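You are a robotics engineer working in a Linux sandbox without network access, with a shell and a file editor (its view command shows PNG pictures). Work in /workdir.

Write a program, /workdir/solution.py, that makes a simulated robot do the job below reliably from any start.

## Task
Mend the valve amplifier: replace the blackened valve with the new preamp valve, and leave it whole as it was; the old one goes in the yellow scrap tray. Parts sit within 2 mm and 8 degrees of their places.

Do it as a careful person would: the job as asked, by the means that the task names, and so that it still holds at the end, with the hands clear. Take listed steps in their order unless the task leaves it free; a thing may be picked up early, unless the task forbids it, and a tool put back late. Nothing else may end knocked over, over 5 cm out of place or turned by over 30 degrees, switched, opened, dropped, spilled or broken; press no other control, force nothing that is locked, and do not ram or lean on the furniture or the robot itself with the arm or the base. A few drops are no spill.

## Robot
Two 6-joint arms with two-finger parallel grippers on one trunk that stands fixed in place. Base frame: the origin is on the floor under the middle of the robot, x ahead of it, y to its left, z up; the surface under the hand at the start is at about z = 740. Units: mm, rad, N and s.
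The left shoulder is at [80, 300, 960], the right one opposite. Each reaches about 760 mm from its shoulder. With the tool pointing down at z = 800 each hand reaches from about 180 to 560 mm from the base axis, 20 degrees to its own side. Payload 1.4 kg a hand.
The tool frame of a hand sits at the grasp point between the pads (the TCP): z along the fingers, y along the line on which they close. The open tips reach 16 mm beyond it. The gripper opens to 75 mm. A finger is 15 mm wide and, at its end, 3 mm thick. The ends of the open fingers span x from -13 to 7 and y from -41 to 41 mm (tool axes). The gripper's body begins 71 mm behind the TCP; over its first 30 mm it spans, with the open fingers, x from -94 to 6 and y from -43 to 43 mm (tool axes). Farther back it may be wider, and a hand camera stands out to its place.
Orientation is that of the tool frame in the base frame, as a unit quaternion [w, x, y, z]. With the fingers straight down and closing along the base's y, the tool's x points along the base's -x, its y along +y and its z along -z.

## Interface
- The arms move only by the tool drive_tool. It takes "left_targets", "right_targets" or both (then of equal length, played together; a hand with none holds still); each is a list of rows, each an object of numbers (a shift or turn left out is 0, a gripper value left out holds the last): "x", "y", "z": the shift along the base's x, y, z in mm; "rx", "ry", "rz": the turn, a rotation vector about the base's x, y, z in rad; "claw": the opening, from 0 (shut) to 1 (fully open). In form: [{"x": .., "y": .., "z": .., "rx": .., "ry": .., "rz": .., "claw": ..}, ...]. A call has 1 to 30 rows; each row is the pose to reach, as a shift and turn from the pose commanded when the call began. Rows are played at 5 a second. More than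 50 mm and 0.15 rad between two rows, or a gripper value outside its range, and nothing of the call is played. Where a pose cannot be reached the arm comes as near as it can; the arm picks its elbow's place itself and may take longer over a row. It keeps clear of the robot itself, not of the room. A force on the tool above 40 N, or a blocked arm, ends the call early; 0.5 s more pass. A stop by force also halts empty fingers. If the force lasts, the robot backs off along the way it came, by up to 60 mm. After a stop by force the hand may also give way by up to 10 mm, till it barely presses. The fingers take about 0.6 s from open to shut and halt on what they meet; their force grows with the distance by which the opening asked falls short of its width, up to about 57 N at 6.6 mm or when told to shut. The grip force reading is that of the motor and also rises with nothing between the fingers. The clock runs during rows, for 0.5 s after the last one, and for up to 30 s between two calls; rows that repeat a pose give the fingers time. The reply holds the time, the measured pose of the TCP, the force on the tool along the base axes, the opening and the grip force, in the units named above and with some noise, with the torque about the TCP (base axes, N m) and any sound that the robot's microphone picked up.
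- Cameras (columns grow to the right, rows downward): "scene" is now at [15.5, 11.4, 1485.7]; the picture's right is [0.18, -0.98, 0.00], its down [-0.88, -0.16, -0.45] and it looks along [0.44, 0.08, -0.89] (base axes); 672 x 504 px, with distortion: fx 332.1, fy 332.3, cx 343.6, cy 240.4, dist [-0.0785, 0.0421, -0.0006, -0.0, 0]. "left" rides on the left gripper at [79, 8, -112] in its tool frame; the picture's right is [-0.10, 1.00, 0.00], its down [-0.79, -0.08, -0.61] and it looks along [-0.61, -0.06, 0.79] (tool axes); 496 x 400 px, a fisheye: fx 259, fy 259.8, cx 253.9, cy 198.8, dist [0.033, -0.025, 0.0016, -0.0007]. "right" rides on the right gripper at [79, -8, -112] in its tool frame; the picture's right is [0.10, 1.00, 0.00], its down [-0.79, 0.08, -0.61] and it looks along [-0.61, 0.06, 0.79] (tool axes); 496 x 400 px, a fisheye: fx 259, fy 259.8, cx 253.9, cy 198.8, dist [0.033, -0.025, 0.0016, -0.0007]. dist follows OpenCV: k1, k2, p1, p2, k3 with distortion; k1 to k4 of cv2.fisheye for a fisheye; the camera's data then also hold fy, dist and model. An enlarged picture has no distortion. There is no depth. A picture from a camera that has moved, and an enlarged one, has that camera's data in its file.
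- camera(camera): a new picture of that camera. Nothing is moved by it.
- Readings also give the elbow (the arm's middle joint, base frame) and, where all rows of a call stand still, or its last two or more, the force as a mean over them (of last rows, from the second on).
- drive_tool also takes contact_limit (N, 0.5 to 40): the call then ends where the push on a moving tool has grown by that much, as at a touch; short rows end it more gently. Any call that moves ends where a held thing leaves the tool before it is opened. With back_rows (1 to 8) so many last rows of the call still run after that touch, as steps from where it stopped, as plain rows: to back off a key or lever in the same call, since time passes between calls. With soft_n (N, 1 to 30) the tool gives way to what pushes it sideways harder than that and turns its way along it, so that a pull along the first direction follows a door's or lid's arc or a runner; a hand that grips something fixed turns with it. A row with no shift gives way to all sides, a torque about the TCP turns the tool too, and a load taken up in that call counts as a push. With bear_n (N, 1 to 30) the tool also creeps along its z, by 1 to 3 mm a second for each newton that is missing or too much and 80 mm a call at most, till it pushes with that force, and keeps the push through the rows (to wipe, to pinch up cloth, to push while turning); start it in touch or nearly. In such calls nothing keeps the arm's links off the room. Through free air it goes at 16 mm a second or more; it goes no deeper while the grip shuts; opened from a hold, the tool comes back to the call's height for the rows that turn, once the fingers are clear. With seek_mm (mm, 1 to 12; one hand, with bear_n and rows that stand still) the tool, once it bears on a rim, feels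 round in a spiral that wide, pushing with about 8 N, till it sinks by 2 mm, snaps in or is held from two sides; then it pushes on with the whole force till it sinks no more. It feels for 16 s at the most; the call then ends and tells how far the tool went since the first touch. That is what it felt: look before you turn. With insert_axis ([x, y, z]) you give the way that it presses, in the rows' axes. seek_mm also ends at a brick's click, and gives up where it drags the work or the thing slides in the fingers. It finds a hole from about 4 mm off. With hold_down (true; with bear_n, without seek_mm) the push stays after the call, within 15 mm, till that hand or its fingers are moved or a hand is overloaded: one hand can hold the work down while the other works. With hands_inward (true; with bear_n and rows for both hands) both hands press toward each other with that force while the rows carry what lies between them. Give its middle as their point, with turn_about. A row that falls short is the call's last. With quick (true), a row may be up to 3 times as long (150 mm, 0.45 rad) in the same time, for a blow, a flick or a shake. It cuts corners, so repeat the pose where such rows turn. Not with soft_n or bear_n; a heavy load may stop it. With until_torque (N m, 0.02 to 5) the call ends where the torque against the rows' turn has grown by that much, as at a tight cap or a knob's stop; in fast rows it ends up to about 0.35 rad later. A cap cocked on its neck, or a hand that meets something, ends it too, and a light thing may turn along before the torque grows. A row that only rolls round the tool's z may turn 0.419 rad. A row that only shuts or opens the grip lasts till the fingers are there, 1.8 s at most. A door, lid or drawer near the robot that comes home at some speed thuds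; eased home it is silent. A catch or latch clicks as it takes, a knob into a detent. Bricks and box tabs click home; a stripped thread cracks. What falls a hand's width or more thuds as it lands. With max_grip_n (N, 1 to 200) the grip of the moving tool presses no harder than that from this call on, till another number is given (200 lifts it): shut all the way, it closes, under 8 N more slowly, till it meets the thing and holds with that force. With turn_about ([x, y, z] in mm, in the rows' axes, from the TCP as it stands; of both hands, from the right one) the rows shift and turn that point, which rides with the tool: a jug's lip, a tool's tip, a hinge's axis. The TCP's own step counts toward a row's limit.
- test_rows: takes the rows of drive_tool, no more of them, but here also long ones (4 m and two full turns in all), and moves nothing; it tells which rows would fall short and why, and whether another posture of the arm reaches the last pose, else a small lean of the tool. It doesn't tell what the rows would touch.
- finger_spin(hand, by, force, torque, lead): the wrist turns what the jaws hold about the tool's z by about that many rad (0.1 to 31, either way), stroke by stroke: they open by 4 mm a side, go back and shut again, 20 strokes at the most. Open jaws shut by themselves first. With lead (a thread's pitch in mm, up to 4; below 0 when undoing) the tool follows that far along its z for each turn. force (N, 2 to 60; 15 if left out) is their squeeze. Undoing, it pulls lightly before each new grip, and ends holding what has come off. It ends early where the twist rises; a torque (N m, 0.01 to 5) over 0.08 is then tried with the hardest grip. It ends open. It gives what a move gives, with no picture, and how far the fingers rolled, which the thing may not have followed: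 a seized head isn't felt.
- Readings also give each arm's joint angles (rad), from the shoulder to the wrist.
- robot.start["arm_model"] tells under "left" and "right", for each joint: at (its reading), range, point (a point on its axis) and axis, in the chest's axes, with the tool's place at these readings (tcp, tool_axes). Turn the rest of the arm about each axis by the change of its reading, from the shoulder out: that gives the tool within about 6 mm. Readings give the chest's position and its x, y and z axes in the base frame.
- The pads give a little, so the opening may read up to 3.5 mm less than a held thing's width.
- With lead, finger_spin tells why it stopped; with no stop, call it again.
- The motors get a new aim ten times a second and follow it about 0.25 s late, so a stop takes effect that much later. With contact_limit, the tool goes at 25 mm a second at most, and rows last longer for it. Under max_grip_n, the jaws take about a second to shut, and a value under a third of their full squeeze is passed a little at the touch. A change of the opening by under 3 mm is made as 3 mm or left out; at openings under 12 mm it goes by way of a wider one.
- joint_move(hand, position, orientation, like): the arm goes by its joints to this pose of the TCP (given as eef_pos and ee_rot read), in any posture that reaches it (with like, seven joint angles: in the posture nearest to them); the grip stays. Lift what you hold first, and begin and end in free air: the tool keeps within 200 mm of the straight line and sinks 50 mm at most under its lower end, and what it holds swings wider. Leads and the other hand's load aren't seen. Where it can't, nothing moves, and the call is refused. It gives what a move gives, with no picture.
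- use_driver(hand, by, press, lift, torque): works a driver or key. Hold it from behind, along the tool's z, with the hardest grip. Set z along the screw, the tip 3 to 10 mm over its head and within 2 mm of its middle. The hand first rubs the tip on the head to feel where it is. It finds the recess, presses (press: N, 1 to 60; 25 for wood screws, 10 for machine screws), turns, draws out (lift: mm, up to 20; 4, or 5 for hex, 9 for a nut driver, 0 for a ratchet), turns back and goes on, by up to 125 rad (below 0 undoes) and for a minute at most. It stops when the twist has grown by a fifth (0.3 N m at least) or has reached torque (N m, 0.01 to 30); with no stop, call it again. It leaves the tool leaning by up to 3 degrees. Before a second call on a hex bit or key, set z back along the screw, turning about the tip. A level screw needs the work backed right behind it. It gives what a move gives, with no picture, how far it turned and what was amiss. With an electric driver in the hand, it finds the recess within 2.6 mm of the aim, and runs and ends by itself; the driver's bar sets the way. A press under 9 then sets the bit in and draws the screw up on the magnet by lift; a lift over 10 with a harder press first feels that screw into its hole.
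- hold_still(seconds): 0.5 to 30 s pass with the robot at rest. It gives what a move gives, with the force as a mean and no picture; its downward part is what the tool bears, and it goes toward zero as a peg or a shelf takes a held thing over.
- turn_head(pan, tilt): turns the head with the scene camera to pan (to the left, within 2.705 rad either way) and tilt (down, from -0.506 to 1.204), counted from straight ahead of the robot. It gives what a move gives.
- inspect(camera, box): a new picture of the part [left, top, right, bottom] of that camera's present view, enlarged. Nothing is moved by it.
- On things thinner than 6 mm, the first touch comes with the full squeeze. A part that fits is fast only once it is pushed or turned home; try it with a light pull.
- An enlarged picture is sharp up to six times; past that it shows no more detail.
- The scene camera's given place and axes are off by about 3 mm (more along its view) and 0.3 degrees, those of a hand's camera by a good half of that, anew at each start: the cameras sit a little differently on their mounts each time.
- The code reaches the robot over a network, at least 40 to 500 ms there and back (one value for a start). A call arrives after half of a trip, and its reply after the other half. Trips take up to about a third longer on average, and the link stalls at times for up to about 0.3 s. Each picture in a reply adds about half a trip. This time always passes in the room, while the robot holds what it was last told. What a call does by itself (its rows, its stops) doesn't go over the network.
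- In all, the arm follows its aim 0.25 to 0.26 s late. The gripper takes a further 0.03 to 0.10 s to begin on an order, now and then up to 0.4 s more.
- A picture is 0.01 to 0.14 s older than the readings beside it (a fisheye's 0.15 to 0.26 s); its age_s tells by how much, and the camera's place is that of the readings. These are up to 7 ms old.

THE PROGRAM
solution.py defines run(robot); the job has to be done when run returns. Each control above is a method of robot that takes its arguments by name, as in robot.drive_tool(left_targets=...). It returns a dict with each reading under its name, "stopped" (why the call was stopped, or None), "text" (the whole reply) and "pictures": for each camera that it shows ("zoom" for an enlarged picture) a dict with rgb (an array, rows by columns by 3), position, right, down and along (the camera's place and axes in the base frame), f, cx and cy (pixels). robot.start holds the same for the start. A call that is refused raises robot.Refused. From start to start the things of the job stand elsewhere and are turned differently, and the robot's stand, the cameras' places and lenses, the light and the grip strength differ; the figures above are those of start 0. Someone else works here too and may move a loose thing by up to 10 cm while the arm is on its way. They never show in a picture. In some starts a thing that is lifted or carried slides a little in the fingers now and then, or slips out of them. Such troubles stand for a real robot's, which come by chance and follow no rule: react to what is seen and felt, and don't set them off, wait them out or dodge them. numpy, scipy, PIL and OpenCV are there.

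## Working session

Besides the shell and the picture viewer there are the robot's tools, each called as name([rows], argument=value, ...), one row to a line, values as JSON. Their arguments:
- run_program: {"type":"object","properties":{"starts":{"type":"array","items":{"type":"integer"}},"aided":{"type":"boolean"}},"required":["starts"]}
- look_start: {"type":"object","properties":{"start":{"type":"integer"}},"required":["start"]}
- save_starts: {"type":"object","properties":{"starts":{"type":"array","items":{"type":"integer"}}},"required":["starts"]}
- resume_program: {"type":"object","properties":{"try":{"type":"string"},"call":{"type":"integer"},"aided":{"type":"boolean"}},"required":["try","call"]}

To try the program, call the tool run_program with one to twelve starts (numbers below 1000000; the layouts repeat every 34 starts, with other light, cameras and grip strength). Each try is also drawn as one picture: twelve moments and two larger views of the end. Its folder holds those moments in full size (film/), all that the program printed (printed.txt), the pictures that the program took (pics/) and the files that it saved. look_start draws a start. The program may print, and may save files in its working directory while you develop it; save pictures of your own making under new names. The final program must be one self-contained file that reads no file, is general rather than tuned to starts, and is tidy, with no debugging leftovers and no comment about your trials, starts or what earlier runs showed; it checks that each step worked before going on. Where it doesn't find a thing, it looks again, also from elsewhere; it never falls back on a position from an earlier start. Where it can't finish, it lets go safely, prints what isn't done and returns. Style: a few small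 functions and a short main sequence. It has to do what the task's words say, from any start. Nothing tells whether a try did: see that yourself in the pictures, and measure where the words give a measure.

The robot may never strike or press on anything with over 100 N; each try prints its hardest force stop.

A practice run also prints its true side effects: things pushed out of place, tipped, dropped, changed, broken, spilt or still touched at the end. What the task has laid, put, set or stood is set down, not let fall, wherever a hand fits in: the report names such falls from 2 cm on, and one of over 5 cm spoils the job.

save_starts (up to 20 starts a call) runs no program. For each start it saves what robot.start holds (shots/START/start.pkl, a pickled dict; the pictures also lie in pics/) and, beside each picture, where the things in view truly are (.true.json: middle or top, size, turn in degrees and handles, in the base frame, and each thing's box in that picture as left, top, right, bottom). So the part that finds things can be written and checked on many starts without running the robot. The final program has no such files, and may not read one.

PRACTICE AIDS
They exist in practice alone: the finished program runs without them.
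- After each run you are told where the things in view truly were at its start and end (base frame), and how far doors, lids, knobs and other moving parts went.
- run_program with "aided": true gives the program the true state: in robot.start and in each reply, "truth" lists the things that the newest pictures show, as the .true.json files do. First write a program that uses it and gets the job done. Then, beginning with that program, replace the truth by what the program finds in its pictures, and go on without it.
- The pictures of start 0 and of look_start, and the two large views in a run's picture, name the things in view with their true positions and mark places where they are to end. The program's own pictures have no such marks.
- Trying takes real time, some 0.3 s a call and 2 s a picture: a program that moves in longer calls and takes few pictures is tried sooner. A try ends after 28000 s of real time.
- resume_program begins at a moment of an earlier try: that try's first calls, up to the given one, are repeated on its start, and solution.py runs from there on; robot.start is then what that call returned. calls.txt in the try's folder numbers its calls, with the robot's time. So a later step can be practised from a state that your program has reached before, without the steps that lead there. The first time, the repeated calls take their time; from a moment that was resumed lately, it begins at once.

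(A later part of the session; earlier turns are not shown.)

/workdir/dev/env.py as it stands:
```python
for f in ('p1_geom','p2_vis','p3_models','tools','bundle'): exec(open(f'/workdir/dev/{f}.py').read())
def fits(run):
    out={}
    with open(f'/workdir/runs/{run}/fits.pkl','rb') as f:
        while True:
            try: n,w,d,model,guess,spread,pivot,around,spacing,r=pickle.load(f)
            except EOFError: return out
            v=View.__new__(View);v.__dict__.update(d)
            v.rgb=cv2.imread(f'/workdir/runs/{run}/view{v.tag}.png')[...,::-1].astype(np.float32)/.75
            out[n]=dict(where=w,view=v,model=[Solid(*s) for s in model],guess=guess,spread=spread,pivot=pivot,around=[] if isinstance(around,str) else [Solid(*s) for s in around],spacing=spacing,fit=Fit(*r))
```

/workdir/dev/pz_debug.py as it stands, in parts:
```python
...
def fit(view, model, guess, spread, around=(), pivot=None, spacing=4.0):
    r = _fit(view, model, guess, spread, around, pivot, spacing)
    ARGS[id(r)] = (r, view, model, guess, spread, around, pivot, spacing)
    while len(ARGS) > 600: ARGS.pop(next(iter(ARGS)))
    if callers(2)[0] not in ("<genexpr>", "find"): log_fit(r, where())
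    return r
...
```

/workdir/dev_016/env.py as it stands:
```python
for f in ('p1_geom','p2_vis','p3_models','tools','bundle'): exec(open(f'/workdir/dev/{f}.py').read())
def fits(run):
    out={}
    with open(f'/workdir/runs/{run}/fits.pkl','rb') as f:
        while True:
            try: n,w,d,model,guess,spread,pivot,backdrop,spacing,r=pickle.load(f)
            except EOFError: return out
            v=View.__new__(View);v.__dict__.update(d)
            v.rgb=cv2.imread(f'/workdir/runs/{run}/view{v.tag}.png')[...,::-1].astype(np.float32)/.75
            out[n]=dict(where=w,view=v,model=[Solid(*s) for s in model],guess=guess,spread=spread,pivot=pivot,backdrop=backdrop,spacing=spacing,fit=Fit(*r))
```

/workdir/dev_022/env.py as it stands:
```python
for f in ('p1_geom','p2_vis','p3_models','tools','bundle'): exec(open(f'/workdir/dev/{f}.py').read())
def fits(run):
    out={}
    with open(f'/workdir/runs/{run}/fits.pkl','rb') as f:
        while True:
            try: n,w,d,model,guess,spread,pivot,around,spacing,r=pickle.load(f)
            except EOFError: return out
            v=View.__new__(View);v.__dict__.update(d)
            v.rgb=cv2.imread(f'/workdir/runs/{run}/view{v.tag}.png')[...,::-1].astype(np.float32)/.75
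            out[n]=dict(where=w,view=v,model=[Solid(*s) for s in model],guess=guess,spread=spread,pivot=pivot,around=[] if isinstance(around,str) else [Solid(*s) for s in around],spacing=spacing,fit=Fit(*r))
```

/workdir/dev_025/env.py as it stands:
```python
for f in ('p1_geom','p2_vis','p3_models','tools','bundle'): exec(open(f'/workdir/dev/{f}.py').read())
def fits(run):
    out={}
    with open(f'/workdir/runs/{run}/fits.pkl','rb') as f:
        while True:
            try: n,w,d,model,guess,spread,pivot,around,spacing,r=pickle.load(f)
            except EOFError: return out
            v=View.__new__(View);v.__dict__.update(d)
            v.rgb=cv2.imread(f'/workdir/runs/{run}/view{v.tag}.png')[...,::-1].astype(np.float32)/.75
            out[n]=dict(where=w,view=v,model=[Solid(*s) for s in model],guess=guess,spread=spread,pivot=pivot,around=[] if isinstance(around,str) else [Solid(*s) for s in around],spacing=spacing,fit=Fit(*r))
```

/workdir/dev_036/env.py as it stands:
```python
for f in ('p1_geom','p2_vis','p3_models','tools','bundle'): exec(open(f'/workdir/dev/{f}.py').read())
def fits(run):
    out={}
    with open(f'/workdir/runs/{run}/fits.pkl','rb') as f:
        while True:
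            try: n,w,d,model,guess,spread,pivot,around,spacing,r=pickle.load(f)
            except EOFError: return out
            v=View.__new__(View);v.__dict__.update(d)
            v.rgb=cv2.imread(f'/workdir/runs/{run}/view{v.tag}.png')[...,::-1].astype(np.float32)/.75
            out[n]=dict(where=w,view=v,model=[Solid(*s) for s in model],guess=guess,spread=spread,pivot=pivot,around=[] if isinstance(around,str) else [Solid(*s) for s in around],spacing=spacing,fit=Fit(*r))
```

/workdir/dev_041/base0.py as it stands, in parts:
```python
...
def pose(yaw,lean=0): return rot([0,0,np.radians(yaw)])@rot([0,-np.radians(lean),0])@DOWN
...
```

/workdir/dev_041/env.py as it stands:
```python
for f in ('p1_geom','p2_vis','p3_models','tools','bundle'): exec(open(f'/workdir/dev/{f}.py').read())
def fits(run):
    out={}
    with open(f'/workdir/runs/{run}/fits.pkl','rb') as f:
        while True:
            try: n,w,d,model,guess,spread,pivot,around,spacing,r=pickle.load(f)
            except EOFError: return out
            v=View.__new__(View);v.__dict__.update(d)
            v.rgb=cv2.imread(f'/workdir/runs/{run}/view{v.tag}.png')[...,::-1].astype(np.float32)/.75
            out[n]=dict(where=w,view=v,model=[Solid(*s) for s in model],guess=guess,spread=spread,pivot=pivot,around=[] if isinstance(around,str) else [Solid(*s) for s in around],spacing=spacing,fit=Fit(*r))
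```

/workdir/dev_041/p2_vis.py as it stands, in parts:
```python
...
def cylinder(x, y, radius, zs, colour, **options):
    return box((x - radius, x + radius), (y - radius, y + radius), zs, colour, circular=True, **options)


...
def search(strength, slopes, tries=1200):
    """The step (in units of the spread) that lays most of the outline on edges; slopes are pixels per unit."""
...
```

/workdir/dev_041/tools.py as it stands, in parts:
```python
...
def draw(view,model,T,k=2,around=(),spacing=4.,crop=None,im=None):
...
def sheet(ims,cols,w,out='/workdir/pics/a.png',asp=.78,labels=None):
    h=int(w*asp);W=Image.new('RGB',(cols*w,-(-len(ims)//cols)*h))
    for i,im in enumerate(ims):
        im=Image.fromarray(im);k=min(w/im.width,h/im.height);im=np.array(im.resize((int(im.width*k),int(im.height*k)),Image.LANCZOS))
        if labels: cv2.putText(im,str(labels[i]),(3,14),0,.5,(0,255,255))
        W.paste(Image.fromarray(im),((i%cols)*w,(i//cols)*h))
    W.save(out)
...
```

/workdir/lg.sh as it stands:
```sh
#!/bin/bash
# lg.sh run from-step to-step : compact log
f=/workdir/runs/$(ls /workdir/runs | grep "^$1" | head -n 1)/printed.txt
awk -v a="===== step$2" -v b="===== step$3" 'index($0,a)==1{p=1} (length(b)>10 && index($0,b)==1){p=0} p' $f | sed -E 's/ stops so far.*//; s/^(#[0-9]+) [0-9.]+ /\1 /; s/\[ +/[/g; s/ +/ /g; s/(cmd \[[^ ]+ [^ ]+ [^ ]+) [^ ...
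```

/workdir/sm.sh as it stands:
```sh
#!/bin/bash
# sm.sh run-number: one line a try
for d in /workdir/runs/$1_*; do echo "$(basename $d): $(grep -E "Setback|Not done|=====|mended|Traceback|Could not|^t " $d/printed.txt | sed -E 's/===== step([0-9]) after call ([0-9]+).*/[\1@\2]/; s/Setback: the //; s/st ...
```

```bash
cd /workdir && ./sm.sh 045; python3 - <<'E'
import glob,re
for run,step in (('041',4),('036',4),('045',1),('045',4)):
    print(run,step)
    for f in sorted(glob.glob(f'runs/{run}_*/printed.txt')):
        t=open(f).read()
        if f'===== step{step}' not in t: continue
        t=t.split(f'===== step{step}')[1].split('=====')[0]
        if step==1: t=t.split('--- survey')[-1]
        L=[l for l in t.split('\n') if '<see<fetch' in l]
        out=[]
        for l in L[:6]:
            m=re.search(r' d \[([^]]*)\] share (\S+) n (\d+)',l); d=[float(v) for v in m.group(1).split()]
            out.append(('A' if 'anchor' in l else 'c')+f" {d[0]:.0f},{d[1]:.0f},{d[2]:.0f} {m.group(2)}/{m.group(3)}")
        print('  ',f.split('/')[1][9:],' | '.join(out))
E
```

```text
045_start185: [0@0] [1@47] [2@125] [3@161] [4@206] [5@267] The amplifier is mended. t None cpu 75 
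045_start186: [0@0] [1@45] [2@117] [3@155] [4@199] [5@260] The amplifier is mended. t None cpu 76 
045_start187: [0@0] [1@48] [2@121] [3@162] [4@210] [5@273] The amplifier is mended. t None cpu 79 
045_start188: [0@0] [1@51] Traceback (most recent call last): 
045_start189: [0@0] [1@46] [2@117] [3@156] [4@221] [5@283] The amplifier is mended. t None cpu 76 
045_start206: [0@0] [1@47] [2@128] [3@172] [4@224] shield can is not to be seen where it was looked for. [5@332] The amplifier is mended. t None cpu 96 
045_start208: [0@0] [1@51] [2@124] scrap tray is not to be seen where it was looked for. [3@169] [4@216] [5@281] The amplifier is mended. t None cpu 93 
045_start210: [0@0] [1@47] [2@121] [3@159] [4@206] [5@269] The amplifier is mended. t None cpu 76 
045_start213: [0@0] [1@53] Traceback (most recent call last): 
041 4
   170 A -2,15,-25 0.58/149 | c 0,3,-1 0.96/59 | A 1,-0,-2 0.35/64 | A 4,-11,-9 0.42/91 | A 5,-16,-9 0.47/98 | c -1,2,-0 0.95/57
   171 A 2,10,-14 0.70/170 | c -0,-0,0 0.00/0 | A -1,1,0 0.64/149 | c 0,4,-2 0.96/60 | A 1,-1,-1 0.77/97 | c -0,2,-1 0.96/57
   172 A -6,-6,-8 0.49/126 | c 0,4,-2 0.96/57 | A -2,-0,0 0.45/88 | A -2,1,0 0.49/86 | A -3,5,2 0.48/86 | c -1,-2,-1 0.95/57
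   173 A 11,13,-10 0.56/146 | c 4,1,0 0.02/4 | A -2,-8,3 0.64/147 | c -1,4,-1 0.96/58 | A 0,1,0 0.44/100 | A 1,1,1 0.51/101
   174 A -0,-1,-3 0.42/117 | A -0,-1,-3 0.42/117 | A -0,-1,-3 0.42/117 | c 2,2,-1 0.96/57 | A 1,-3,-5 0.41/69 | A 1,-3,-5 0.40/68
   175 A 10,-12,18 0.60/129 | c 0,3,-3 0.96/57 | A -1,-1,-2 0.70/99 | c 0,-0,-2 0.95/57
   176 A -4,0,0 0.57/128 | c 0,2,-1 0.96/59 | A -0,-0,-1 0.45/90 | A -2,5,-0 0.48/91 | A -2,6,0 0.48/92 | c -1,0,-1 0.95/57
   177 A -4,-4,5 0.48/118 | A -4,-4,5 0.48/120 | A -4,-3,5 0.48/121 | c -2,-2,3 0.96/58 | A -1,-8,4 0.41/80 | A -1,-12,3 0.44/83
   178 A -0,-7,4 0.47/114 | A -0,-7,4 0.47/114 | A -0,-7,4 0.47/114 | c 0,-6,-0 0.96/57 | A -1,-6,5 0.53/95 | c 2,6,-5 0.95/57
   179 A -2,-16,11 0.48/96 | A -2,-17,11 0.48/99 | A -2,-18,11 0.46/76 | c -2,-12,3 0.96/57 | A -9,-6,18 0.41/82 | A -6,-12,12 0.42/86
   180 A -14,-15,20 0.56/86 | c 4,1,-5 0.96/57 | A -0,-0,-2 0.62/73 | c -2,-4,-2 0.96/58
   181 A -2,-3,5 0.47/111 | A 0,-24,1 0.44/109 | A 0,-25,1 0.43/108 | c -1,-10,2 0.96/57 | A -3,-6,10 0.41/58 | A -3,-7,9 0.42/59
036 4
   144 A 1,-5,3 0.59/135 | c 0,0,0 0.00/0 | A -1,-2,3 0.57/194 | c -1,2,1 0.96/59 | A -1,0,-2 0.33/118 | A -2,1,-1 0.34/119
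   145 A -5,-14,13 0.50/75 | c 1,4,-2 0.96/59 | A 2,1,-1 0.48/69 | A 2,-1,-3 0.48/69 | A 2,-1,-2 0.48/70 | c -0,-3,-3 0.95/57
   146 A -0,-12,12 0.21/50 | A -3,-11,12 0.38/69 | A -1,-11,12 0.34/67 | c -8,-17,2 0.96/57 | A -13,-10,18 0.68/90 | c -3,-1,0 0.08/12
   147 A 5,-12,2 0.44/122 | A 5,-14,2 0.47/124 | A 5,-15,2 0.47/125 | c 3,-5,2 0.96/57 | A 2,-5,6 0.46/91 | A 2,-6,6 0.45/92
   148 A 6,8,-10 0.72/175 | c -0,3,-3 0.96/58 | A 2,1,-1 0.35/85 | A 3,-4,-2 0.39/97 | A 3,-6,-4 0.40/100 | c -0,1,-1 0.95/57
   149 A -8,12,-26 0.63/163 | c -1,3,1 0.96/58 | A 1,2,-0 0.45/97 | A -0,6,1 0.47/98 | A -0,7,1 0.47/97 | c 0,1,0 0.95/57
   151 A 0,10,-15 0.54/138 | c -0,3,-4 0.96/58 | A -1,-1,-0 0.43/87 | A -0,-5,-0 0.40/82 | A 0,-6,0 0.40/82 | c 1,-2,-0 0.95/57
   152 A 0,-3,11 0.29/48 | A -4,-42,5 0.24/60 | A 2,-45,4 0.30/66 | c -10,-17,4 0.96/59 | A -14,-12,17 0.41/52 | A -14,-12,15 0.45/55
   153 A 6,15,-20 0.63/167 | c -1,4,-2 0.96/60 | A 2,1,2 0.37/78 | A 2,-1,2 0.37/78 | A 3,-2,2 0.37/80 | c 2,1,1 0.95/57
   154 A -2,-8,11 0.28/94 | A -1,-26,9 0.43/103 | A -0,-28,7 0.42/89 | c -1,-14,3 0.96/57 | A -6,-4,16 0.33/67 | A -5,-4,15 0.42/67
   155 A -1,0,-7 0.61/127 | c 0,4,-4 0.96/57 | A -1,-1,-2 0.45/76 | A -2,6,-1 0.46/76 | A -3,8,-0 0.47/74 | c -0,-1,-1 0.95/57
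045 1
   185 A -1,-2,-19 0.45/99 | A -0,-4,-19 0.44/100 | A 2,-7,-12 0.43/96 | c -0,11,-3 0.96/58 | A 2,-8,-26 0.31/48 | A 2,-8,-26 0.29/47
   186 A -6,-19,14 0.58/91 | c -2,5,0 0.96/57 | A -2,-2,0 0.79/63 | A -2,-5,-1 0.75/62 | A -1,-6,-2 0.66/63 | c -0,-1,-0 0.95/57
   187 A 1,-8,-4 0.54/100 | c -4,10,5 0.96/58 | A 4,0,0 0.26/38 | A 10,-4,-9 0.24/61 | A 4,-1,-0 0.34/64 | c -1,3,1 0.95/57
   188 A 7,-4,6 0.57/92 | c 2,-5,5 0.35/37
   189 A 4,-0,-0 0.59/102 | c -1,6,2 0.96/58 | A -1,0,3 0.70/59 | A 1,-9,-2 0.66/65 | A 1,-11,-3 0.67/70 | c -1,-0,1 0.95/57
   206 A -2,-9,-13 0.53/114 | c -2,11,4 0.96/57 | A -0,-1,2 0.58/62 | A -0,-4,1 0.58/66 | A -1,-4,1 0.59/68 | c -0,-0,0 0.95/57
   208 A 2,-8,-6 0.48/86 | c -1,7,2 0.96/58 | A 8,2,1 0.31/36 | A 5,-16,-11 0.47/53 | A 13,16,7 0.27/41 | c -0,2,0 0.95/57
   210 A -1,-8,-5 0.56/97 | c -3,9,2 0.96/58 | A 2,-0,0 0.37/44 | A 1,-2,-1 0.51/51 | A 0,-2,1 0.56/57 | c -1,2,0 0.95/57
   213 A 2,-3,-1 0.55/100 | c 0,0,0 0.00/0
045 4
   185 A -7,8,-25 0.66/131 | c -5,5,1 0.96/58 | A 0,-1,1 0.66/49 | A 1,-2,0 0.67/51 | A 2,-3,0 0.60/51 | c 0,1,1 0.95/57
   186 A -16,-8,37 0.64/96 | c -4,-12,-2 0.96/60 | A -3,-2,1 0.65/91 | c 0,-1,0 0.95/58
   187 A 14,10,-42 0.21/72 | A 14,16,-38 0.15/61 | A 18,14,-37 0.36/88 | c -0,26,-2 0.96/58 | A -2,5,-46 0.79/64 | A -3,8,-45 0.68/66
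   189 A 4,-6,-16 0.67/132 | c -2,8,1 0.96/59 | A 0,0,2 0.75/70 | c 2,0,0 0.95/57
   206 A -4,-2,-3 0.79/203 | c 5,-3,1 0.04/6 | A 1,0,-4 0.60/113 | c -1,4,-3 0.96/57 | A -1,-1,-1 0.48/66 | A 4,-10,-16 0.47/63
   208 A -3,-3,-4 0.66/83 | c -2,4,0 0.96/60 | A -1,0,-1 0.59/47 | A -2,5,1 0.60/48 | A 16,-47,-44 0.62/78 | c -0,-0,-2 0.74/50
   210 A -2,-5,-1 0.70/227 | c -1,2,1 0.96/59 | A -0,2,1 0.64/212 | c 1,-1,-0 0.95/57
```

```bash
cd /workdir && ./lg.sh 045_start208 2 3 | cut -c1-200 | sed -n 18,60p; echo ....; ./lg.sh 045_start206 4 5 | cut -c1-170 | grep -v "lower<seat" | sed -n 10,100p
```

```text
#140 r move<fetch [479. 155. 855.6] cmd [0. 0. 8.] short [-0.1 -0.1 5.8] F [1.7 1.9 -2.8] w 27.8 26.3
#141 r move<fetch [479.5 154.2 868.1] cmd [-0.1 -0.1 13.8] short [-0.6 0.7 1.3] F [-0.5 1.1 -3.6] w 27.8 26.4
#142 r move<fetch [479.4 155.3 883.9] cmd [-0.6 0.7 15.3] short [-0.5 -0.4 -0.5] F [3.2 3.6 -2.1] w 27.8 26.2
 fit59 best<find<find<find_on_table<find_tray<scrap [542.4 -185.9 747.5 0. 0. -0.3] d [-0.2 6.3 1.1 0. 0. 19.8] share 0.98 n 118
#143 r move<rise<scrap [479.6 156.4 961.3] cmd [0. 0. 76.2] short [-0.2 -1.1 -1.2] F [4. 6. -0.2] w 27.8 25.7
#144 r move<scrap [543.7 -189. 962. ] cmd [62.8 -342.2 -3.7] short [-1.3 3.2 -4.4] F [-6.9 -0.6 -2.5] w 27.8 25.9
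#145 r move<scrap [541.9 -186.1 869.8] cmd [-1.3 3.2 -94.4] short [0.5 0.3 -2.2] F [-6.2 -0.6 -0.6] w 27.8 26.1
 truth blackened [527, -191, 852] -5 40
 fit60 anchor<see<scrap [473.1 81.7 797.6 -1. -0.2 0.2] d [-5. -1.3 -10.8 -1. -0.2 0.3] share 0.78 n 114
 fit61 best<see<scrap [542.3 -189.2 751.2 1.1 1.5 0.2] d [-0.1 -3.4 3.7 1.1 1.5 0.6] share 0.52 n 107
Setback: the scrap tray is not to be seen where it was looked for.
--- survey step2 after call 146
#147 r move<rise<travel<park<survey [546.4 -185.7 955.8] cmd [0. 0. 85.4] short [-0.8 -0.8 5.2] F [0.9 0.8 -0.7] w 27.8 26.1
#148 r move<travel<park<survey<survey [269.1 -423.4 1002. ] cmd [-276.4 -234.3 44.2] short [0.9 3.4 -2.] F [2.9 -1.4 1.9] w 27.8 26.1
 truth blackened [253, -424, 976] -17 32
 fit62 best<find<find<survey<survey<scrap [478.3 84.2 807.5 0. 0. -0.2] d [-1.7 4.2 5.5 0. 0. 11.8] share 0.76 n 376
 fit63 survey<survey<scrap [477.4 83.2 808.2 0. 0. -0.1] d [-0.9 -1. 0.6 0. 0. 0. ] share 0.84 n 422
 fit64 best<find<find<find_on_table<find_tray<scrap [540.1 -185.1 748.7 0. 0. -0.8] d [18.2 1.8 2.6 0. 0. 29.3] share 0.98 n 118
#152 r move<scrap [541.9 -180.6 959.7] cmd [271.1 238.3 -43.3] short [-1.7 -4.5 -1.] F [-7.3 -1.5 -2.1] w 27.8 25.9
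#153 r move<scrap [539.8 -185.4 868.4] cmd [-1.7 -4.5 -91.] short [0.4 0.3 0.3] F [0.4 0.6 1.1] w 27.8 25.7
 truth blackened [520, -190, 845] -5 40
 fit65 anchor<see<scrap [478.3 81.7 807.6 -0.1 0.3 -0.3] d [0.9 -1.5 -0.5 -0.1 0.3 -0.2] share 0.74 n 111
 fit66 best<see<scrap [540.6 -189. 751.6 0.5 2.2 0.4] d [0.5 -3.9 2.8 0.5 2.2 1.2] share 0.61 n 115
#155 r move<settle<scrap [537.3 -187.9 816.4] cmd [1. -5.2 -55.] short [3.3 -1.1 -2.8] F [-0.4 -0.6 1.9] w 27.8 25.9
#156 r move<settle<scrap [540.9 -189. 813. ] cmd [3.3 -1.1 -2.8] short [-0.3 -0. 0.6] F [-0.7 -0.2 1.3] w 27.8 26.1
#157 r set_opening<scrap [540.8 -190.2 811.9] cmd [0. 0. 0.] short [0.1 1.2 1.1] F [-4. -1.1 1.4] w 28.0 8.6
#158 r move<scrap [540.5 -189.3 804.7] cmd [-0.2 1.2 -8.3] short [0.1 0.3 -1.1] F [-0.9 -0.6 1. ] w 28.0 8.1
#159 r move<scrap [550.2 -188. 795.2] cmd [7.9 1.7 -9.1] short [-1.8 0.4 0.4] F [-5.7 -1.2 1.9] w 28.0 7.9
#160 r move<scrap [558.2 -186.1 786. ] cmd [5.1 1.6 -8.6] short [-2.9 -0.3 0.6] F [-6.2 -1.2 1.6] w 28.0 7.1
#161 r move<scrap [559.7 -185.2 779.3] cmd [1.1 0.4 -7.4] short [-0.4 -0.5 -0.7] F [-6.8 -0.7 2.3] w 28.0 6.8
#162 r set_opening<let_go<scrap [559.9 -184.9 779.7] cmd [0. 0. 0.] short [-0.2 -0.3 -0.4] F [0.8 0.5 -0.4] w 43.8 0.0
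#163 r move<let_go<scrap [555.3 -186.1 833. ] cmd [0. 0. 60.] short [4.6 1.2 6.7] F [0.6 0. -2.5] w 43.8 0.1
--- survey step2 after call 163
#164 r move<rise<travel<park<survey [557.7 -186.1 951.2] cmd [0. 0. 117.] short [-2.4 0. -1.2] F [7.9 2.2 1.2] w 43.8 0.0
#165 r move<travel<park<survey<survey [269. -424.3 1004.7] cmd [-287.7 -233.9 48.8] short [1. 4.3 -4.7] F [2.4 -1.3 2.6] w 43.8 0.1
 truth blackened [541, -188, 760] 11 93
 fit67 best<find<find<survey<survey [478.4 84.3 807.5 0. 0. -0.1] d [-1.6 -5.7 5.5 0. 0. -12.1] share 0.77 n 371
 fit68 survey<survey [477.4 83.3 808.2 0. 0. -0.1] d [-0.9 -1. 0.7 0. 0. 0. ] share 0.83 n 416
 fit69 best<find<find<find_on_table<find_tray<locate [540.5 -185.1 748.2 0. 0. -0.7] d [13.6 6.7 2.1 0. 0. 29.4] share 0.98 n 118
 fit70 best<look_for<locate [523.8 -189.9 761.3 -6.5 93.1 5.8] d [-1.4 -1.1 -0.5 -0.4 3.2 7.9] share 0.69 n 88
 fit71 best<find<find<find_on_table<find_tray<is_in_tray [540.5 -185.1 748.2 0. 0. -0.7] d [13.6 6.7 2.1 0. 0. 29.4] share 0.98 n 118
....
 fit84 best<locate [413.2 231.8 742.2 0. 0. -74.9] d [-0.5 2.6 0.2 0. 0. -0. ] share 0.91 n 81
#234 l move<travel<fetch [415.1 232.1 951.8] cmd [144.5 -190.7 -51.7] short [-1.9 -0.3 -1.8] F [-5.1 -0.6 -1.6] w 67.6 0.0
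#235 l move<travel<fetch [410.2 231.5 838.3] cmd [-1.9 -0.3 -113.6] short [3. 0.3 -0.1] F [1. -0.8 1.4] w 67.6 0.0
 truth shield [425, 316, 773] -74 0
 fit85 anchor<see<fetch [469.1 27.2 800.6 0.4 0.4 -0.4] d [-4. -2.3 -3.4 0.4 0.4 -0.6] share 0.79 n 203
 fit86 best<see<fetch [417.9 228.8 742.9 -0. -0.1 -74.8] d [4.7 -3. 0.7 -0.1 -0.1 0. ] share 0.04 n 6
Setback: the shield can is not to be seen where it was looked for.
--- survey step4 after call 236
#237 l move<rise<travel<park<survey [414.9 233.5 945.9] cmd [0. 0. 110.1] short [-2.9 0. 4.1] F [0.9 -0.2 -2. ] w 67.6 0.1
#238 l move<travel<park<survey<survey [270.4 418.7 1003.4] cmd [-144.9 186.5 54.1] short [-0.4 1.3 -3.4] F [0.3 0.7 0.9] w 67.6 0.1
 fit87 best<find<find<survey<survey [473.9 29.9 804.4 0. 0. 0.1] d [-6.1 14.9 2.4 0. 0. -11.9] share 0.82 n 408
 fit88 survey<survey [473.4 28.7 804.5 0. 0. 0.2] d [-0.5 -1.1 0.2 0. 0. 0.1] share 0.87 n 420
 fit89 best<look_for<locate [417. 273.6 807.2 -0.2 180. 0. ] d [-1.2 -3.2 -0.3 -0. -0. 0. ] share 0.00 n 5
 fit90 best<look_for<locate [421.3 288.3 743. 0. 0. -74.9] d [1.7 4.5 0.5 0. 0. -0. ] share 0.03 n 4
 fit91 best<look_for<locate [421. 314.2 742.5 0. 0. -74.8] d [0.1 0.1 -0.1 0. 0. 0. ] share 0.75 n 73
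 fit92 best<look_for<locate [449.8 334.1 763.3 105.1 31.1 -108. ] d [4.8 10.4 -0.4 -2.8 0.1 -25.4] share 0.25 n 58
 fit93 best<look_for<locate [421.1 314.2 742.3 0. 0. -74.8] d [-1. 1.4 -0.2 0. 0. 0.1] share 0.75 n 73
 fit94 best<locate [421.1 314.2 742.3 0. 0. -74.8] d [-1. 1.4 -0.2 0. 0. 0.1] share 0.75 n 73
#247 l move<travel<fetch [419.9 314.2 949.6] cmd [150.7 -104.5 -53.4] short [1.2 0. 0.4] F [-3.8 -0.2 -0.9] w 67.6 0.1
#248 l move<travel<fetch [420.6 314.9 846.7] cmd [1.2 0. -104.2] short [0.5 -0.7 -1.3] F [0.2 -1.1 2.2] w 67.6 0.0
 fit95 anchor<see<fetch [474.5 29. 800.7 1.6 0.7 0.4] d [1.1 0.3 -3.8 1.6 0.7 0.3] share 0.60 n 113
 fit96 best<see<fetch [420.2 318.4 739. -0.3 -0.4 -74.8] d [-0.9 4.2 -3.3 -0.5 -0.1 0. ] share 0.96 n 57
#250 l move<settle<fetch [420. 316.9 808.5] cmd [-0.4 2.7 -34.8] short [0.1 1.8 -1.5] F [-0.9 0.1 1.4] w 67.6 0.1
 fit97 anchor<see<fetch [472.7 28. 803.2 0.2 -0.2 0.1] d [-0.7 -0.7 -1.3 0.2 -0.2 -0.1] share 0.48 n 66
 fit98 anchor<see<fetch [477.2 18.9 788.6 5.1 -1.5 1.9] d [3.8 -9.9 -15.9 5.1 -1.5 1.7] share 0.47 n 63
 fit99 anchor<see<fetch [480.8 4. 786.7 2.5 -1.6 2.6] d [7.4 -24.8 -17.8 2.5 -1.6 2.5] share 0.37 n 75
 fit100 best<see<fetch [419.9 317.3 737.7 -0.9 -1. -74.8] d [-0.3 -1.2 -1.3 -0.7 -0.1 0. ] share 0.96 n 57
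#252 l move<settle<fetch [418.7 317.5 772.2] cmd [-0.3 1.1 -34.7] short [1. 0.5 1.6] F [-0.2 -0.2 0.4] w 67.6 0.1
#253 l move<settle<fetch [421.3 318.5 772.9] cmd [1. 0.5 1.6] short [-1.6 -0.5 0.9] F [-3.3 0.1 1.3] w 67.6 0.0
#254 l move<settle<fetch [421.1 318. 773.1] cmd [-1.6 -0.5 0.9] short [-1.4 0. 0.7] F [-0.4 -0.1 0.6] w 67.6 0.0
#255 l move<settle<fetch [419.1 319.3 774.3] cmd [-1.4 0. 0.7] short [0.6 -1.3 -0.5] F [1.4 -0.3 1.2] w 67.6 0.0
#256 l move<settle<fetch [416.8 317.9 773.1] cmd [0.6 -1.3 -0.5] short [2.9 0.1 0.7] F [2.4 0.9 0.1] w 67.6 0.0
#257 l move<settle<fetch [418.8 318.7 773.6] cmd [2.9 0.1 0.7] short [0.9 -0.7 0.2] F [-0.5 -0.9 -1.8] w 67.6 0.1
#258 l set_opening<fetch [419.6 318. 773.6] cmd [0. 0. 0.] short [-0.8 0.7 0.] F [1.8 0.2 -0.1] w 40.2 26.7
#259 l move<fetch [420.8 317.7 780.3] cmd [0. 0. 8.] short [-1.2 0.3 1.3] F [-0.7 -0.8 -3. ] w 40.2 27.2
#260 l move<fetch [420.4 318.1 789. ] cmd [-1.2 0.3 9.3] short [-0.8 -0.1 0.6] F [0. 0.5 -2.5] w 40.2 26.6
#261 l move<fetch [419.2 318. 803.4] cmd [-0.8 -0.1 14.6] short [0.4 0. 0.2] F [0.4 -0.3 -2.3] w 40.2 26.5
#262 l move<rise<carry<put_in_place [419.7 319.4 918.9] cmd [0. 0. 115.7] short [-0.5 -1.4 0.2] F [0.3 -0.2 -2.8] w 40.2 26.9
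 truth shield [424, 316, 919] -74 0
 fit101 anchor<see_load<carry<put_in_place [473. 28.6 808.7 -0.9 0.2 0.2] d [-0.4 -0.1 4.2 -0.9 0.2 0.1] share 0.95 n 79
 fit102 see_load<carry<put_in_place [420.6 316. 884.1 0. -1.1 -74.5] d [0.2 -1.6 0.7 -0.3 -0.4 -0. ] share 0.92 n 119
 fit103 best<see_load<carry<put_in_place [420.6 316.1 884.1 0.1 -1. -74.3] d [2. -7.6 0.3 -10. -3. -0.1] share 0.92 n 119
#264 l move<travel<carry<put_in_place [472.6 95.6 921.9] cmd [51.8 -218.8 -1.4] short [-0.8 3.4 -4.1] F [-1.9 0.9 -0.1] w 40.2 26.5
 truth shield [477, 96, 920] 0 1
 fit104 anchor<see_load<carry<put_in_place [477.9 27.9 802.3 -1. -1.1 0.2] d [4.5 -0.8 -2.2 -1. -1.1 0.1] share 0.89 n 299
 fit105 see_load<carry<put_in_place [472.2 95. 890.1 0.5 0.8 -0.9] d [0.7 0.6 -0. 0.2 0.2 0. ] share 0.56 n 130
 fit106 best<see_load<carry<put_in_place [472.2 95. 890.1 0.5 0.9 -0.7] d [8.6 0.4 0.1 0.2 -10.2 -0.1] share 0.57 n 131
#266 l move<settle<carry<put_in_place [467.9 99.8 904.5] cmd [0.5 4.1 -17.6] short [3.2 -1.3 3.2] F [4.5 -2.1 0.4] w 40.2 26.8
#267 l move<settle<carry<put_in_place [470.7 99.1 907.5] cmd [3.2 -1.3 3.2] short [0.4 -0.6 0.2] F [3.5 -2.3 0.5] w 40.2 27.0
 truth shield [476, 99, 902] 0 0
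 fit107 anchor<see_load<seat<put_in_place [474.8 30. 805.6 -0.2 -0.3 0.2] d [1.4 1.2 1.1 -0.2 -0.3 0.1] share 0.86 n 313
 fit108 see_load<seat<put_in_place [472.4 97.8 871.6 -0. -0.3 0.3] d [0.2 -0.1 0.1 -0.1 -0.1 -0. ] share 0.56 n 129
 fit109 best<see_load<seat<put_in_place [472.4 97.8 871.7 -0. -0.4 0.5] d [-3.7 0.3 0.5 0.1 9.5 -0. ] share 0.56 n 129
#269 l move<settle<seat<put_in_place [471.1 97.9 907. ] cmd [1. 1. -1.1] short [-0.2 0.7 -1.4] F [-3.7 1.3 -1.7] w 40.2 26.9
#270 l move<settle<seat<put_in_place [472.3 98.9 907.6] cmd [-0.2 0.7 -1.4] short [-1.4 -0.3 -2.] F [1.1 -2.1 1.1] w 40.2 26.4
#271 l move<settle<seat<put_in_place [472.2 98.5 905.3] cmd [-1.4 -0.3 -2.] short [-1.3 0.1 0.3] F [-4.3 3.1 -1. ] w 40.2 26.5
#272 l move<settle<seat<put_in_place [471.4 99.1 904.8] cmd [-1.3 0.1 0.3] short [-0.5 -0.5 0.8] F [2.7 -1.4 0.6] w 40.2 26.8
#294 l move<settle<seat<put_in_place [472.1 98.3 848.5] cmd [-0.6 1. 8.] short [-1.2 0.3 6.7] F [2.3 -0.6 -1. ] w 40.2 26.6
#295 l move<settle<seat<put_in_place [470.5 99. 853.2] cmd [-1.2 0.3 6.7] short [0.4 -0.4 2.] F [0.1 0.4 -2.1] w 40.2 27.3
 truth shield [477, 102, 849] 0 0
 fit110 anchor<see_load<seat<put_in_place [472.1 27.4 804.9 -0. 0.4 0.1] d [-1.3 -1.3 0.4 -0. 0.4 -0. ] share 0.77 n 256
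 fit111 see_load<seat<put_in_place [473.8 100.2 818.2 0. -0.2 0.3] d [-0.2 -0.2 0.5 0. 0.2 -0. ] share 0.62 n 137
 fit112 best<see_load<seat<put_in_place [473.8 100.2 818.2 0. -0.2 0.5] d [8.6 0.2 0.9 0.3 -10.1 0. ] share 0.62 n 138
#297 l move<settle<seat<put_in_place [471.1 100. 855.2] cmd [-0.7 -1.3 1.9] short [-0.4 -1.1 -0.5] F [-2.4 0.8 -2.3] w 40.2 27.2
#303 l move<settle<seat<put_in_place [472.5 97.3 851.6] cmd [0.6 -0.4 8.] short [-1.8 1.6 3.4] F [-4.3 2. -0.9] w 40.2 26.9
#304 l move<settle<seat<put_in_place [471.1 99.3 851.9] cmd [-1.8 1.6 3.4] short [-0.4 -0.4 3.1] F [4.2 -2.8 -1. ] w 40.2 26.8
#305 l move<settle<seat<put_in_place [470.3 99.1 854.7] cmd [-0.4 -0.4 3.1] short [0.4 -0.2 0.3] F [0.2 -0.5 -1.7] w 40.2 27.4
 truth shield [477, 102, 850] 0 1
 fit113 anchor<see_load<seat<put_in_place [472.5 27.7 804.3 -0. -0. 0. ] d [-0.9 -1. -0.2 -0. -0. -0.1] share 0.75 n 250
 fit114 see_load<seat<put_in_place [472.8 100.6 820.1 0.3 0.5 -0.3] d [-0.3 0.3 -0.2 0.1 0.1 0. ] share 0.63 n 139
 fit115 best<see_load<seat<put_in_place [472.8 100.6 820.1 0.3 0.5 -0.2] d [8.2 0.4 0.6 0.3 -10. -0. ] share 0.64 n 140
#307 l move<settle<seat<put_in_place [468.9 98.1 856.4] cmd [0.2 -2.2 0.3] short [2.4 -0.2 -1.2] F [-1.1 1.7 -1.2] w 40.2 26.9
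#308 l move<settle<seat<put_in_place [471. 97.2 857.9] cmd [2.4 -0.2 -1.2] short [0.3 0.7 -2.7] F [-3.9 3. -0.9] w 40.2 26.8
#309 l move<settle<seat<put_in_place [471. 97.4 856.5] cmd [0.3 0.7 -2.7] short [0.3 0.5 -1.3] F [-1.3 2. 0.3] w 40.2 26.7
#310 l move<settle<seat<put_in_place [472.5 97.5 854.3] cmd [0.3 0.5 -1.3] short [-1.2 0.4 0.9] F [-1.6 0.7 -0.3] w 40.2 26.5
#311 l move<settle<seat<put_in_place [470.8 99.5 852.5] cmd [-1.2 0.4 0.9] short [0.5 -1.6 2.7] F [3.5 -2.5 0.1] w 40.2 26.7
#312 l move<settle<seat<put_in_place [470.8 98.6 853.5] cmd [0.5 -1.6 2.7] short [0.5 -0.7 1.7] F [4.8 -3.4 -0.8] w 40.2 27.2
#313 l move<settle<seat<put_in_place [471. 97.7 853.9] cmd [0.5 -0.7 1.7] short [0.3 0.2 1.3] F [0.4 0.7 -1.6] w 40.2 27.1
#323 l press<seat<put_in_place [471.2 98.2 837.5] cmd [0. 0. -2.5] short [-0.1 0.2 -1.7] F [-1.8 -0.3 17.4] w 40.2 27.1
#324 l press<seat<put_in_place [471.2 99.2 836.2] cmd [0. 0. -2.5] short [0. -1. -1.2] F [-2.2 1. 20.2] w 40.2 27.1 heard: snap
#325 l ease_off<let_go<seat<put_in_place [471.5 98.8 837.7] cmd [0. 0. 8.1] short [-0.3 0.4 6.6] F [-5.5 2.8 5.6] w 40.2 26.4
#326 l set_opening<let_go<seat<put_in_place [472. 99.1 838.8] cmd [0. 0. 0.] short [-0.5 -0.3 -1.1] F [-0.5 0.8 -0.1] w 58.2 0.0
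#327 l move<let_go<seat<put_in_place [473.5 96.5 890.8] cmd [0. 0. 60.] short [-1.5 2.6 8.] F [-0.5 0.3 -2.3] w 58.2 0.0
--- survey step4 after call 327
#328 l move<rise<travel<park<survey [473.4 96.9 950.8] cmd [0. 0. 59.2] short [0.1 -0.4 -0.8] F [-1.3 0.3 -3.5] w 58.2 0.1
#329 l move<travel<park<survey<survey [269.4 420.8 1002.3] cmd [-203.4 323.1 49.2] short [0.6 -0.8 -2.3] F [-0.6 0.5 -2.4] w 58.2 0.0
 truth shield [477, 100, 835] 1 0
 fit116 best<find<find<survey<survey [473.8 29.9 804.5 0. 0. 0.1] d [-1.2 -0.1 2.5 0. 0. 0.1] share 0.82 n 409
 fit117 survey<survey [473.4 28.7 804.5 0. 0. 0.1] d [-0.4 -1.2 0.1 0. 0. 0.1] share 0.87 n 420
```

```bash
cd /workdir && python3 - <<'E'
import glob,re,numpy as np
from collections import defaultdict
D=defaultdict(list)
for run in ('022','023','024','025','035','036','041','042','045'):
    for f in sorted(glob.glob(f'runs/{run}_*/printed.txt')):
        step=-1
        for l in open(f):
            if l.startswith('====='): step=int(re.search(r'step(\d)',l).group(1))
            m=re.match(r'   fit\d+ (\S+) pose.* share (\S+) n (\d+)',l)
            if m and not m.group(1).startswith('anchor'):
                w=m.group(1)
                w=re.sub(r'<(carry|seat|put_.*|set_down).*','',w)
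                if 'find_on_table' in w: w='table:'+re.search(r'find_(tray|stand)',w).group(0); D[(w,'')].append((float(m.group(2)),f)); continue
                if w.startswith('best<see_load') or w.startswith('best<find'): continue
                D[(w,step if not w.startswith('survey') else '')].append((float(m.group(2)),f))
for k,v in sorted(D.items(),key=str):
    s=np.sort([a for a,_ in v])
    if len(s)>8: print(k,len(s),'low',s[:12].round(2).tolist(),'p25/50',np.percentile(s,[25,50]).round(2))
E
```

```text
('best<locate', 2) 35 low [0.29, 0.41, 0.42, 0.46, 0.46, 0.46, 0.47, 0.48, 0.48, 0.48, 0.48, 0.49] p25/50 [0.48 0.52]
('best<locate', 4) 30 low [0.02, 0.03, 0.04, 0.05, 0.06, 0.06, 0.06, 0.06, 0.07, 0.09, 0.7, 0.72] p25/50 [0.06 0.73]
('best<locate', 5) 12 low [0.41, 0.41, 0.41, 0.42, 0.42, 0.43, 0.45, 0.47, 0.53, 0.54, 0.55, 0.56] p25/50 [0.42 0.44]
('best<look_for<locate', 0) 105 low [0.63, 0.63, 0.63, 0.67, 0.67, 0.67, 0.68, 0.68, 0.69, 0.69, 0.69, 0.69] p25/50 [0.72 0.76]
('best<look_for<locate', 1) 129 low [0.0, 0.01, 0.02, 0.03, 0.03, 0.03, 0.03, 0.03, 0.08, 0.09, 0.1, 0.13] p25/50 [0.76 0.8 ]
('best<look_for<locate', 2) 166 low [0.13, 0.25, 0.26, 0.27, 0.27, 0.28, 0.28, 0.29, 0.29, 0.35, 0.4, 0.4] p25/50 [0.48 0.59]
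('best<look_for<locate', 4) 208 low [0.0, 0.0, 0.0, 0.0, 0.0, 0.0, 0.0, 0.0, 0.0, 0.0, 0.01, 0.01] p25/50 [0.08 0.73]
('best<look_for<locate', 5) 147 low [0.05, 0.05, 0.12, 0.12, 0.13, 0.13, 0.21, 0.23, 0.28, 0.29, 0.3, 0.31] p25/50 [0.5  0.72]
('best<see<fetch', 1) 29 low [0.0, 0.02, 0.35, 0.95, 0.95, 0.95, 0.95, 0.95, 0.95, 0.95, 0.95, 0.95] p25/50 [0.95 0.95]
('best<see<fetch', 3) 94 low [0.78, 0.79, 0.79, 0.79, 0.79, 0.79, 0.8, 0.8, 0.8, 0.8, 0.81, 0.81] p25/50 [0.83 0.85]
('best<see<fetch', 4) 100 low [0.0, 0.0, 0.0, 0.0, 0.02, 0.04, 0.08, 0.42, 0.74, 0.84, 0.84, 0.84] p25/50 [0.95 0.96]
('best<see<fetch', 5) 96 low [0.03, 0.04, 0.22, 0.67, 0.69, 0.76, 0.78, 0.78, 0.79, 0.79, 0.8, 0.8] p25/50 [0.81 0.82]
('best<see<scrap', 2) 48 low [0.52, 0.57, 0.61, 0.65, 0.69, 0.69, 0.7, 0.71, 0.71, 0.72, 0.73, 0.74] p25/50 [0.74 0.76]
('look_for<locate', 5) 100 low [0.09, 0.12, 0.12, 0.12, 0.15, 0.17, 0.17, 0.18, 0.18, 0.72, 0.72, 0.72] p25/50 [0.94 0.96]
('see<fetch', 3) 96 low [0.77, 0.77, 0.79, 0.79, 0.79, 0.79, 0.79, 0.79, 0.8, 0.8, 0.8, 0.8] p25/50 [0.82 0.84]
('see<fetch', 4) 104 low [0.0, 0.0, 0.0, 0.0, 0.0, 0.0, 0.01, 0.42, 0.85, 0.9, 0.95, 0.95] p25/50 [0.95 0.96]
('see<fetch', 5) 116 low [0.0, 0.0, 0.0, 0.01, 0.06, 0.08, 0.18, 0.31, 0.33, 0.35, 0.44, 0.5] p25/50 [0.81 0.82]
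('see<scrap', 2) 48 low [0.67, 0.71, 0.72, 0.72, 0.73, 0.73, 0.73, 0.73, 0.74, 0.74, 0.74, 0.74] p25/50 [0.74 0.76]
('see_load', 0) 309 low [0.61, 0.68, 0.69, 0.7, 0.72, 0.72, 0.73, 0.73, 0.74, 0.74, 0.74, 0.75] p25/50 [0.81 0.86]
('see_load', 1) 341 low [0.23, 0.33, 0.43, 0.44, 0.45, 0.46, 0.47, 0.47, 0.48, 0.48, 0.48, 0.48] p25/50 [0.55 0.66]
('see_load', 3) 290 low [0.35, 0.36, 0.36, 0.38, 0.4, 0.4, 0.41, 0.41, 0.42, 0.42, 0.42, 0.43] p25/50 [0.58 0.68]
('see_load', 4) 285 low [0.21, 0.31, 0.45, 0.48, 0.49, 0.49, 0.49, 0.49, 0.5, 0.5, 0.5, 0.5] p25/50 [0.55 0.6 ]
('see_load', 5) 366 low [0.21, 0.21, 0.23, 0.23, 0.4, 0.61, 0.61, 0.63, 0.64, 0.68, 0.7, 0.72] p25/50 [0.81 0.87]
('survey<survey', '') 1214 low [0.53, 0.54, 0.54, 0.54, 0.55, 0.56, 0.56, 0.57, 0.57, 0.58, 0.58, 0.59] p25/50 [0.79 0.82]
('table:find_stand', '') 118 low [0.82, 0.82, 0.82, 0.82, 0.82, 0.82, 0.82, 0.82, 0.82, 0.82, 0.82, 0.82] p25/50 [0.85 0.87]
('table:find_tray', '') 237 low [0.87, 0.87, 0.9, 0.9, 0.91, 0.91, 0.93, 0.93, 0.94, 0.94, 0.94, 0.94] p25/50 [0.98 0.98]
```

```bash
cd /workdir && python3 - <<'E'
exec(open('dev/env.py').read())
import re
rows=[]
for run in ('025','035','036','041','042','045'):
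    for f in sorted(glob.glob(f'runs/{run}_*/printed.txt')):
        step=-1; tr=None
        for l in open(f):
            if l.startswith('====='): step=int(re.search(r'step(\d)',l).group(1))
            m=re.search(r'(blackened|cage) \[[^;]*',l) if 'truth' in l else None
            m=re.match(r'   fit(\d+) (best<locate) pose \[([^]]*)\].* share (\S+) n (\d+)',l)
            if m and step in(2,5): rows.append((float(m.group(4)),step,f.split('/')[1],int(m.group(1)),m.group(3),m.group(5)))
rows.sort()
ims=[];lab=[]
for r in rows[:20]:
    print(r)
    f=fits(r[2])[r[3]]
    ims.append(draw(f['view'],f['model'],f['fit'].pose,3,f['around'],f['spacing'],crop=40)); lab.append(f'{r[2][4:]} {r[0]}')
sheet(ims,5,300,labels=lab)
E
```

```text
(0.41, 5, '025_start109', 115, ' 227.4 -102.4  720.7   -0.6   -0.3   -0.6', '133')
(0.41, 5, '025_start109', 123, ' 228.  -102.   720.7   -0.4   -0.1   -0.6', '133')
(0.41, 5, '025_start116', 97, ' 235.1 -159.6  727.2   -5.6   -2.9    0.6', '139')
(0.42, 5, '025_start116', 117, ' 217.5 -159.6  790.8   -3.1    4.9    0.6', '124')
(0.42, 5, '025_start116', 125, ' 235.3 -159.9  726.4   -5.7   -2.8    0.6', '141')
(0.43, 5, '025_start109', 93, ' 228.3 -102.3  720.5   -0.6   -0.3   -0.6', '135')
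(0.45, 5, '025_start116', 111, '416.2  -3.2 741.1  -2.   -8.7  -0.6', '134')
(0.47, 5, '025_start116', 139, '415.6  -3.1 741.9  -1.9  -8.6  -0.6', '137')
(0.49, 2, '025_start115', 43, ' 426.6 -203.9  756.9   -5.9   92.9    5.3', '79')
(0.5, 2, '041_start173', 43, ' 427.5 -230.4  761.    -4.6   93.4    4. ', '78')
(0.52, 2, '041_start175', 41, ' 464.2 -215.7  753.    -8.    93.6    8.2', '86')
(0.53, 2, '041_start181', 45, ' 555.6 -214.2  754.6   -5.5   92.8    4.9', '80')
(0.53, 5, '036_start149', 123, ' 261.4  -92.8  783.2 -127.2    0.1  127.2', '164')
(0.54, 2, '025_start106', 43, ' 523.2 -192.9  752.2  -10.    93.3    9. ', '80')
(0.54, 2, '035_start118', 45, ' 428.2 -209.1  755.1   -5.5   93.     5.1', '85')
(0.54, 2, '036_start155', 46, ' 515.  -201.1  759.4   -6.7   93.2    6.1', '80')
(0.54, 5, '036_start149', 145, ' 261.6  -92.7  783.1 -127.2    0.1  127.2', '165')
(0.55, 5, '025_start109', 138, '391.   52.1 788.5  -1.4  -9.7  -0.4', '170')
(0.56, 5, '025_start109', 107, '391.2  52.1 788.3  -1.5  -9.8  -0.4', '170')
(0.62, 2, '025_start108', 44, ' 414.9 -285.3  757.9   -7.    94.2    6.5', '95')
```

View /workdir/pics/a.png

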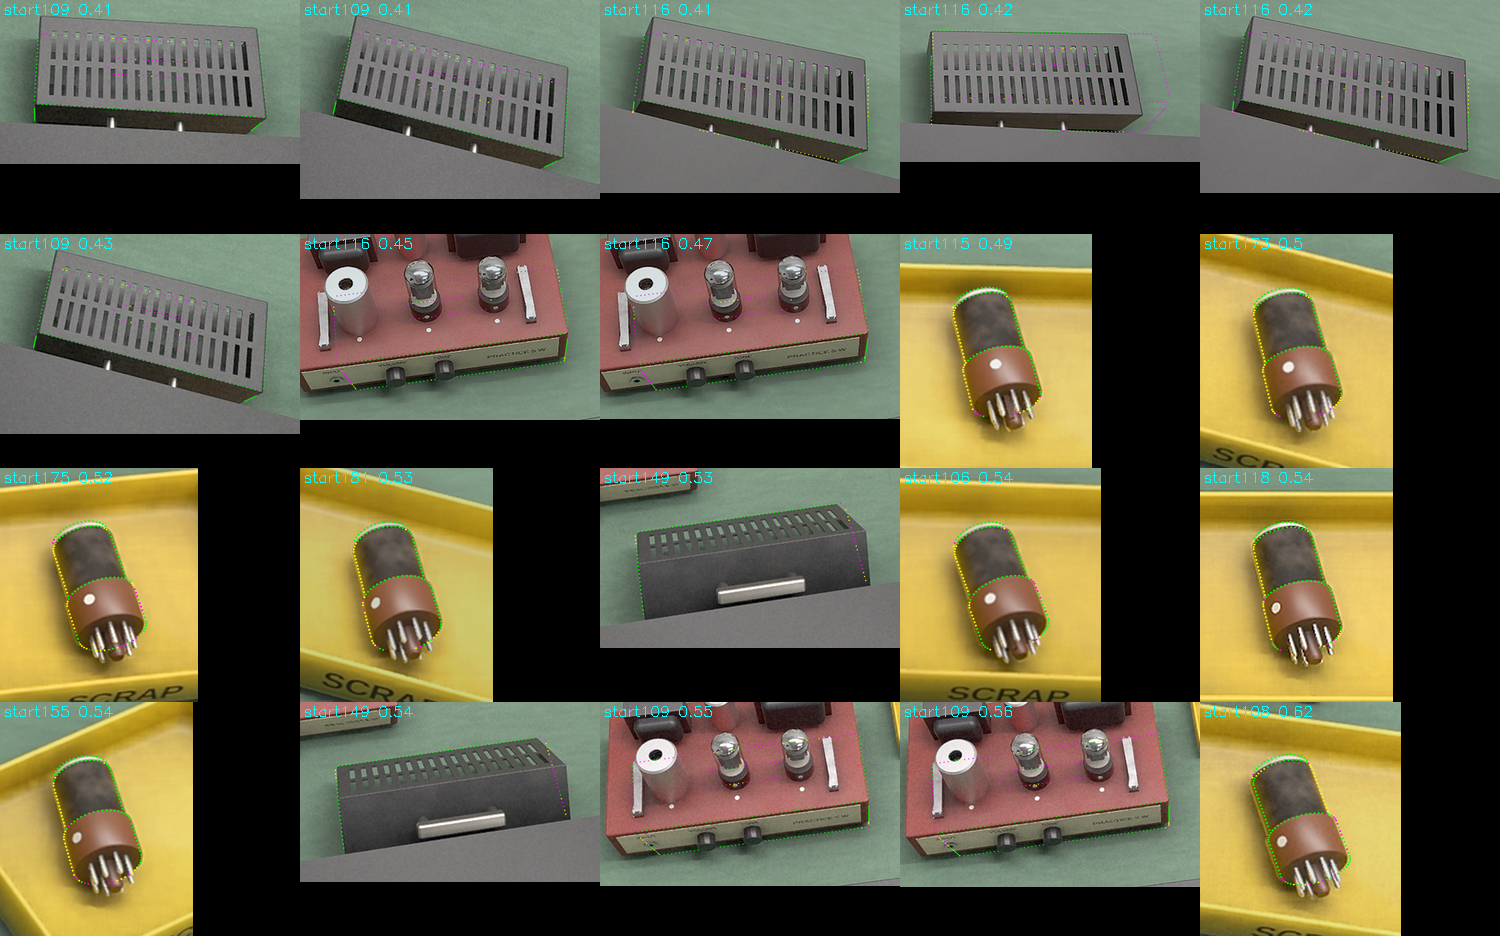

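```bash
cd /workdir && cat > /tmp/tune.py <<'E'
exec(open('/workdir/dev/env.py').read())
import re
from multiprocessing import Pool
cases=[]
for run in ('025','035','036','041','042','045'):
    for f in sorted(glob.glob(f'/workdir/runs/{run}_*/printed.txt')):
        step=-1
        for l in open(f):
            if l.startswith('====='): step=int(re.search(r'step(\d)',l).group(1))
            m=re.match(r'   fit(\d+) (best<look_for<locate) pose \[([^]]*)\].* share (\S+) n (\d+)',l)
            if m and step==2: cases.append((f.split('/')[3],int(m.group(1)))); break
def mk(rb,rg,rt=13.5): return [cylinder(0,0,rb,(0,19.5),"rust"),cylinder(0,0,rg,(20,51),"soot"),cylinder(0,0,rt,(50,55.5),"white",rounding=2.7)]
V=[(15.7,13.7),(15.4,13.4),(15.2,13.2),(15.0,13.0),(15.4,13.0),(15.0,13.4),(14.7,12.7)]
def one(c):
    f=fits(c[0])[c[1]]
    return [fit(f['view'],mk(a,b,min(13.5,b)),f['guess'],f['spread'],f['around'],f['pivot'],f['spacing']).share for a,b in V]
with Pool(4) as p: R=np.array(p.map(one,cases))
print(len(R))
for v,r in zip(V,R.T): print(v,np.sort(r)[:6],np.median(r))
E
python3 /tmp/tune.py
```

```text
59
(15.7, 13.7) [0.47 0.47 0.47 0.48 0.48 0.49] 0.6172322717780983
(15.4, 13.4) [0.64 0.64 0.65 0.65 0.65 0.65] 0.720981030274856
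(15.2, 13.2) [0.5  0.65 0.67 0.67 0.67 0.68] 0.7567920099256911
(15.0, 13.0) [0.52 0.63 0.65 0.67 0.68 0.69] 0.7650582674416168
(15.4, 13.0) [0.48 0.63 0.63 0.64 0.64 0.65] 0.7165422300465724
(15.0, 13.4) [0.58 0.69 0.7  0.7  0.71 0.73] 0.7990233561961608
(14.7, 12.7) [0.15 0.57 0.59 0.6  0.61 0.61] 0.7100135683772256
```

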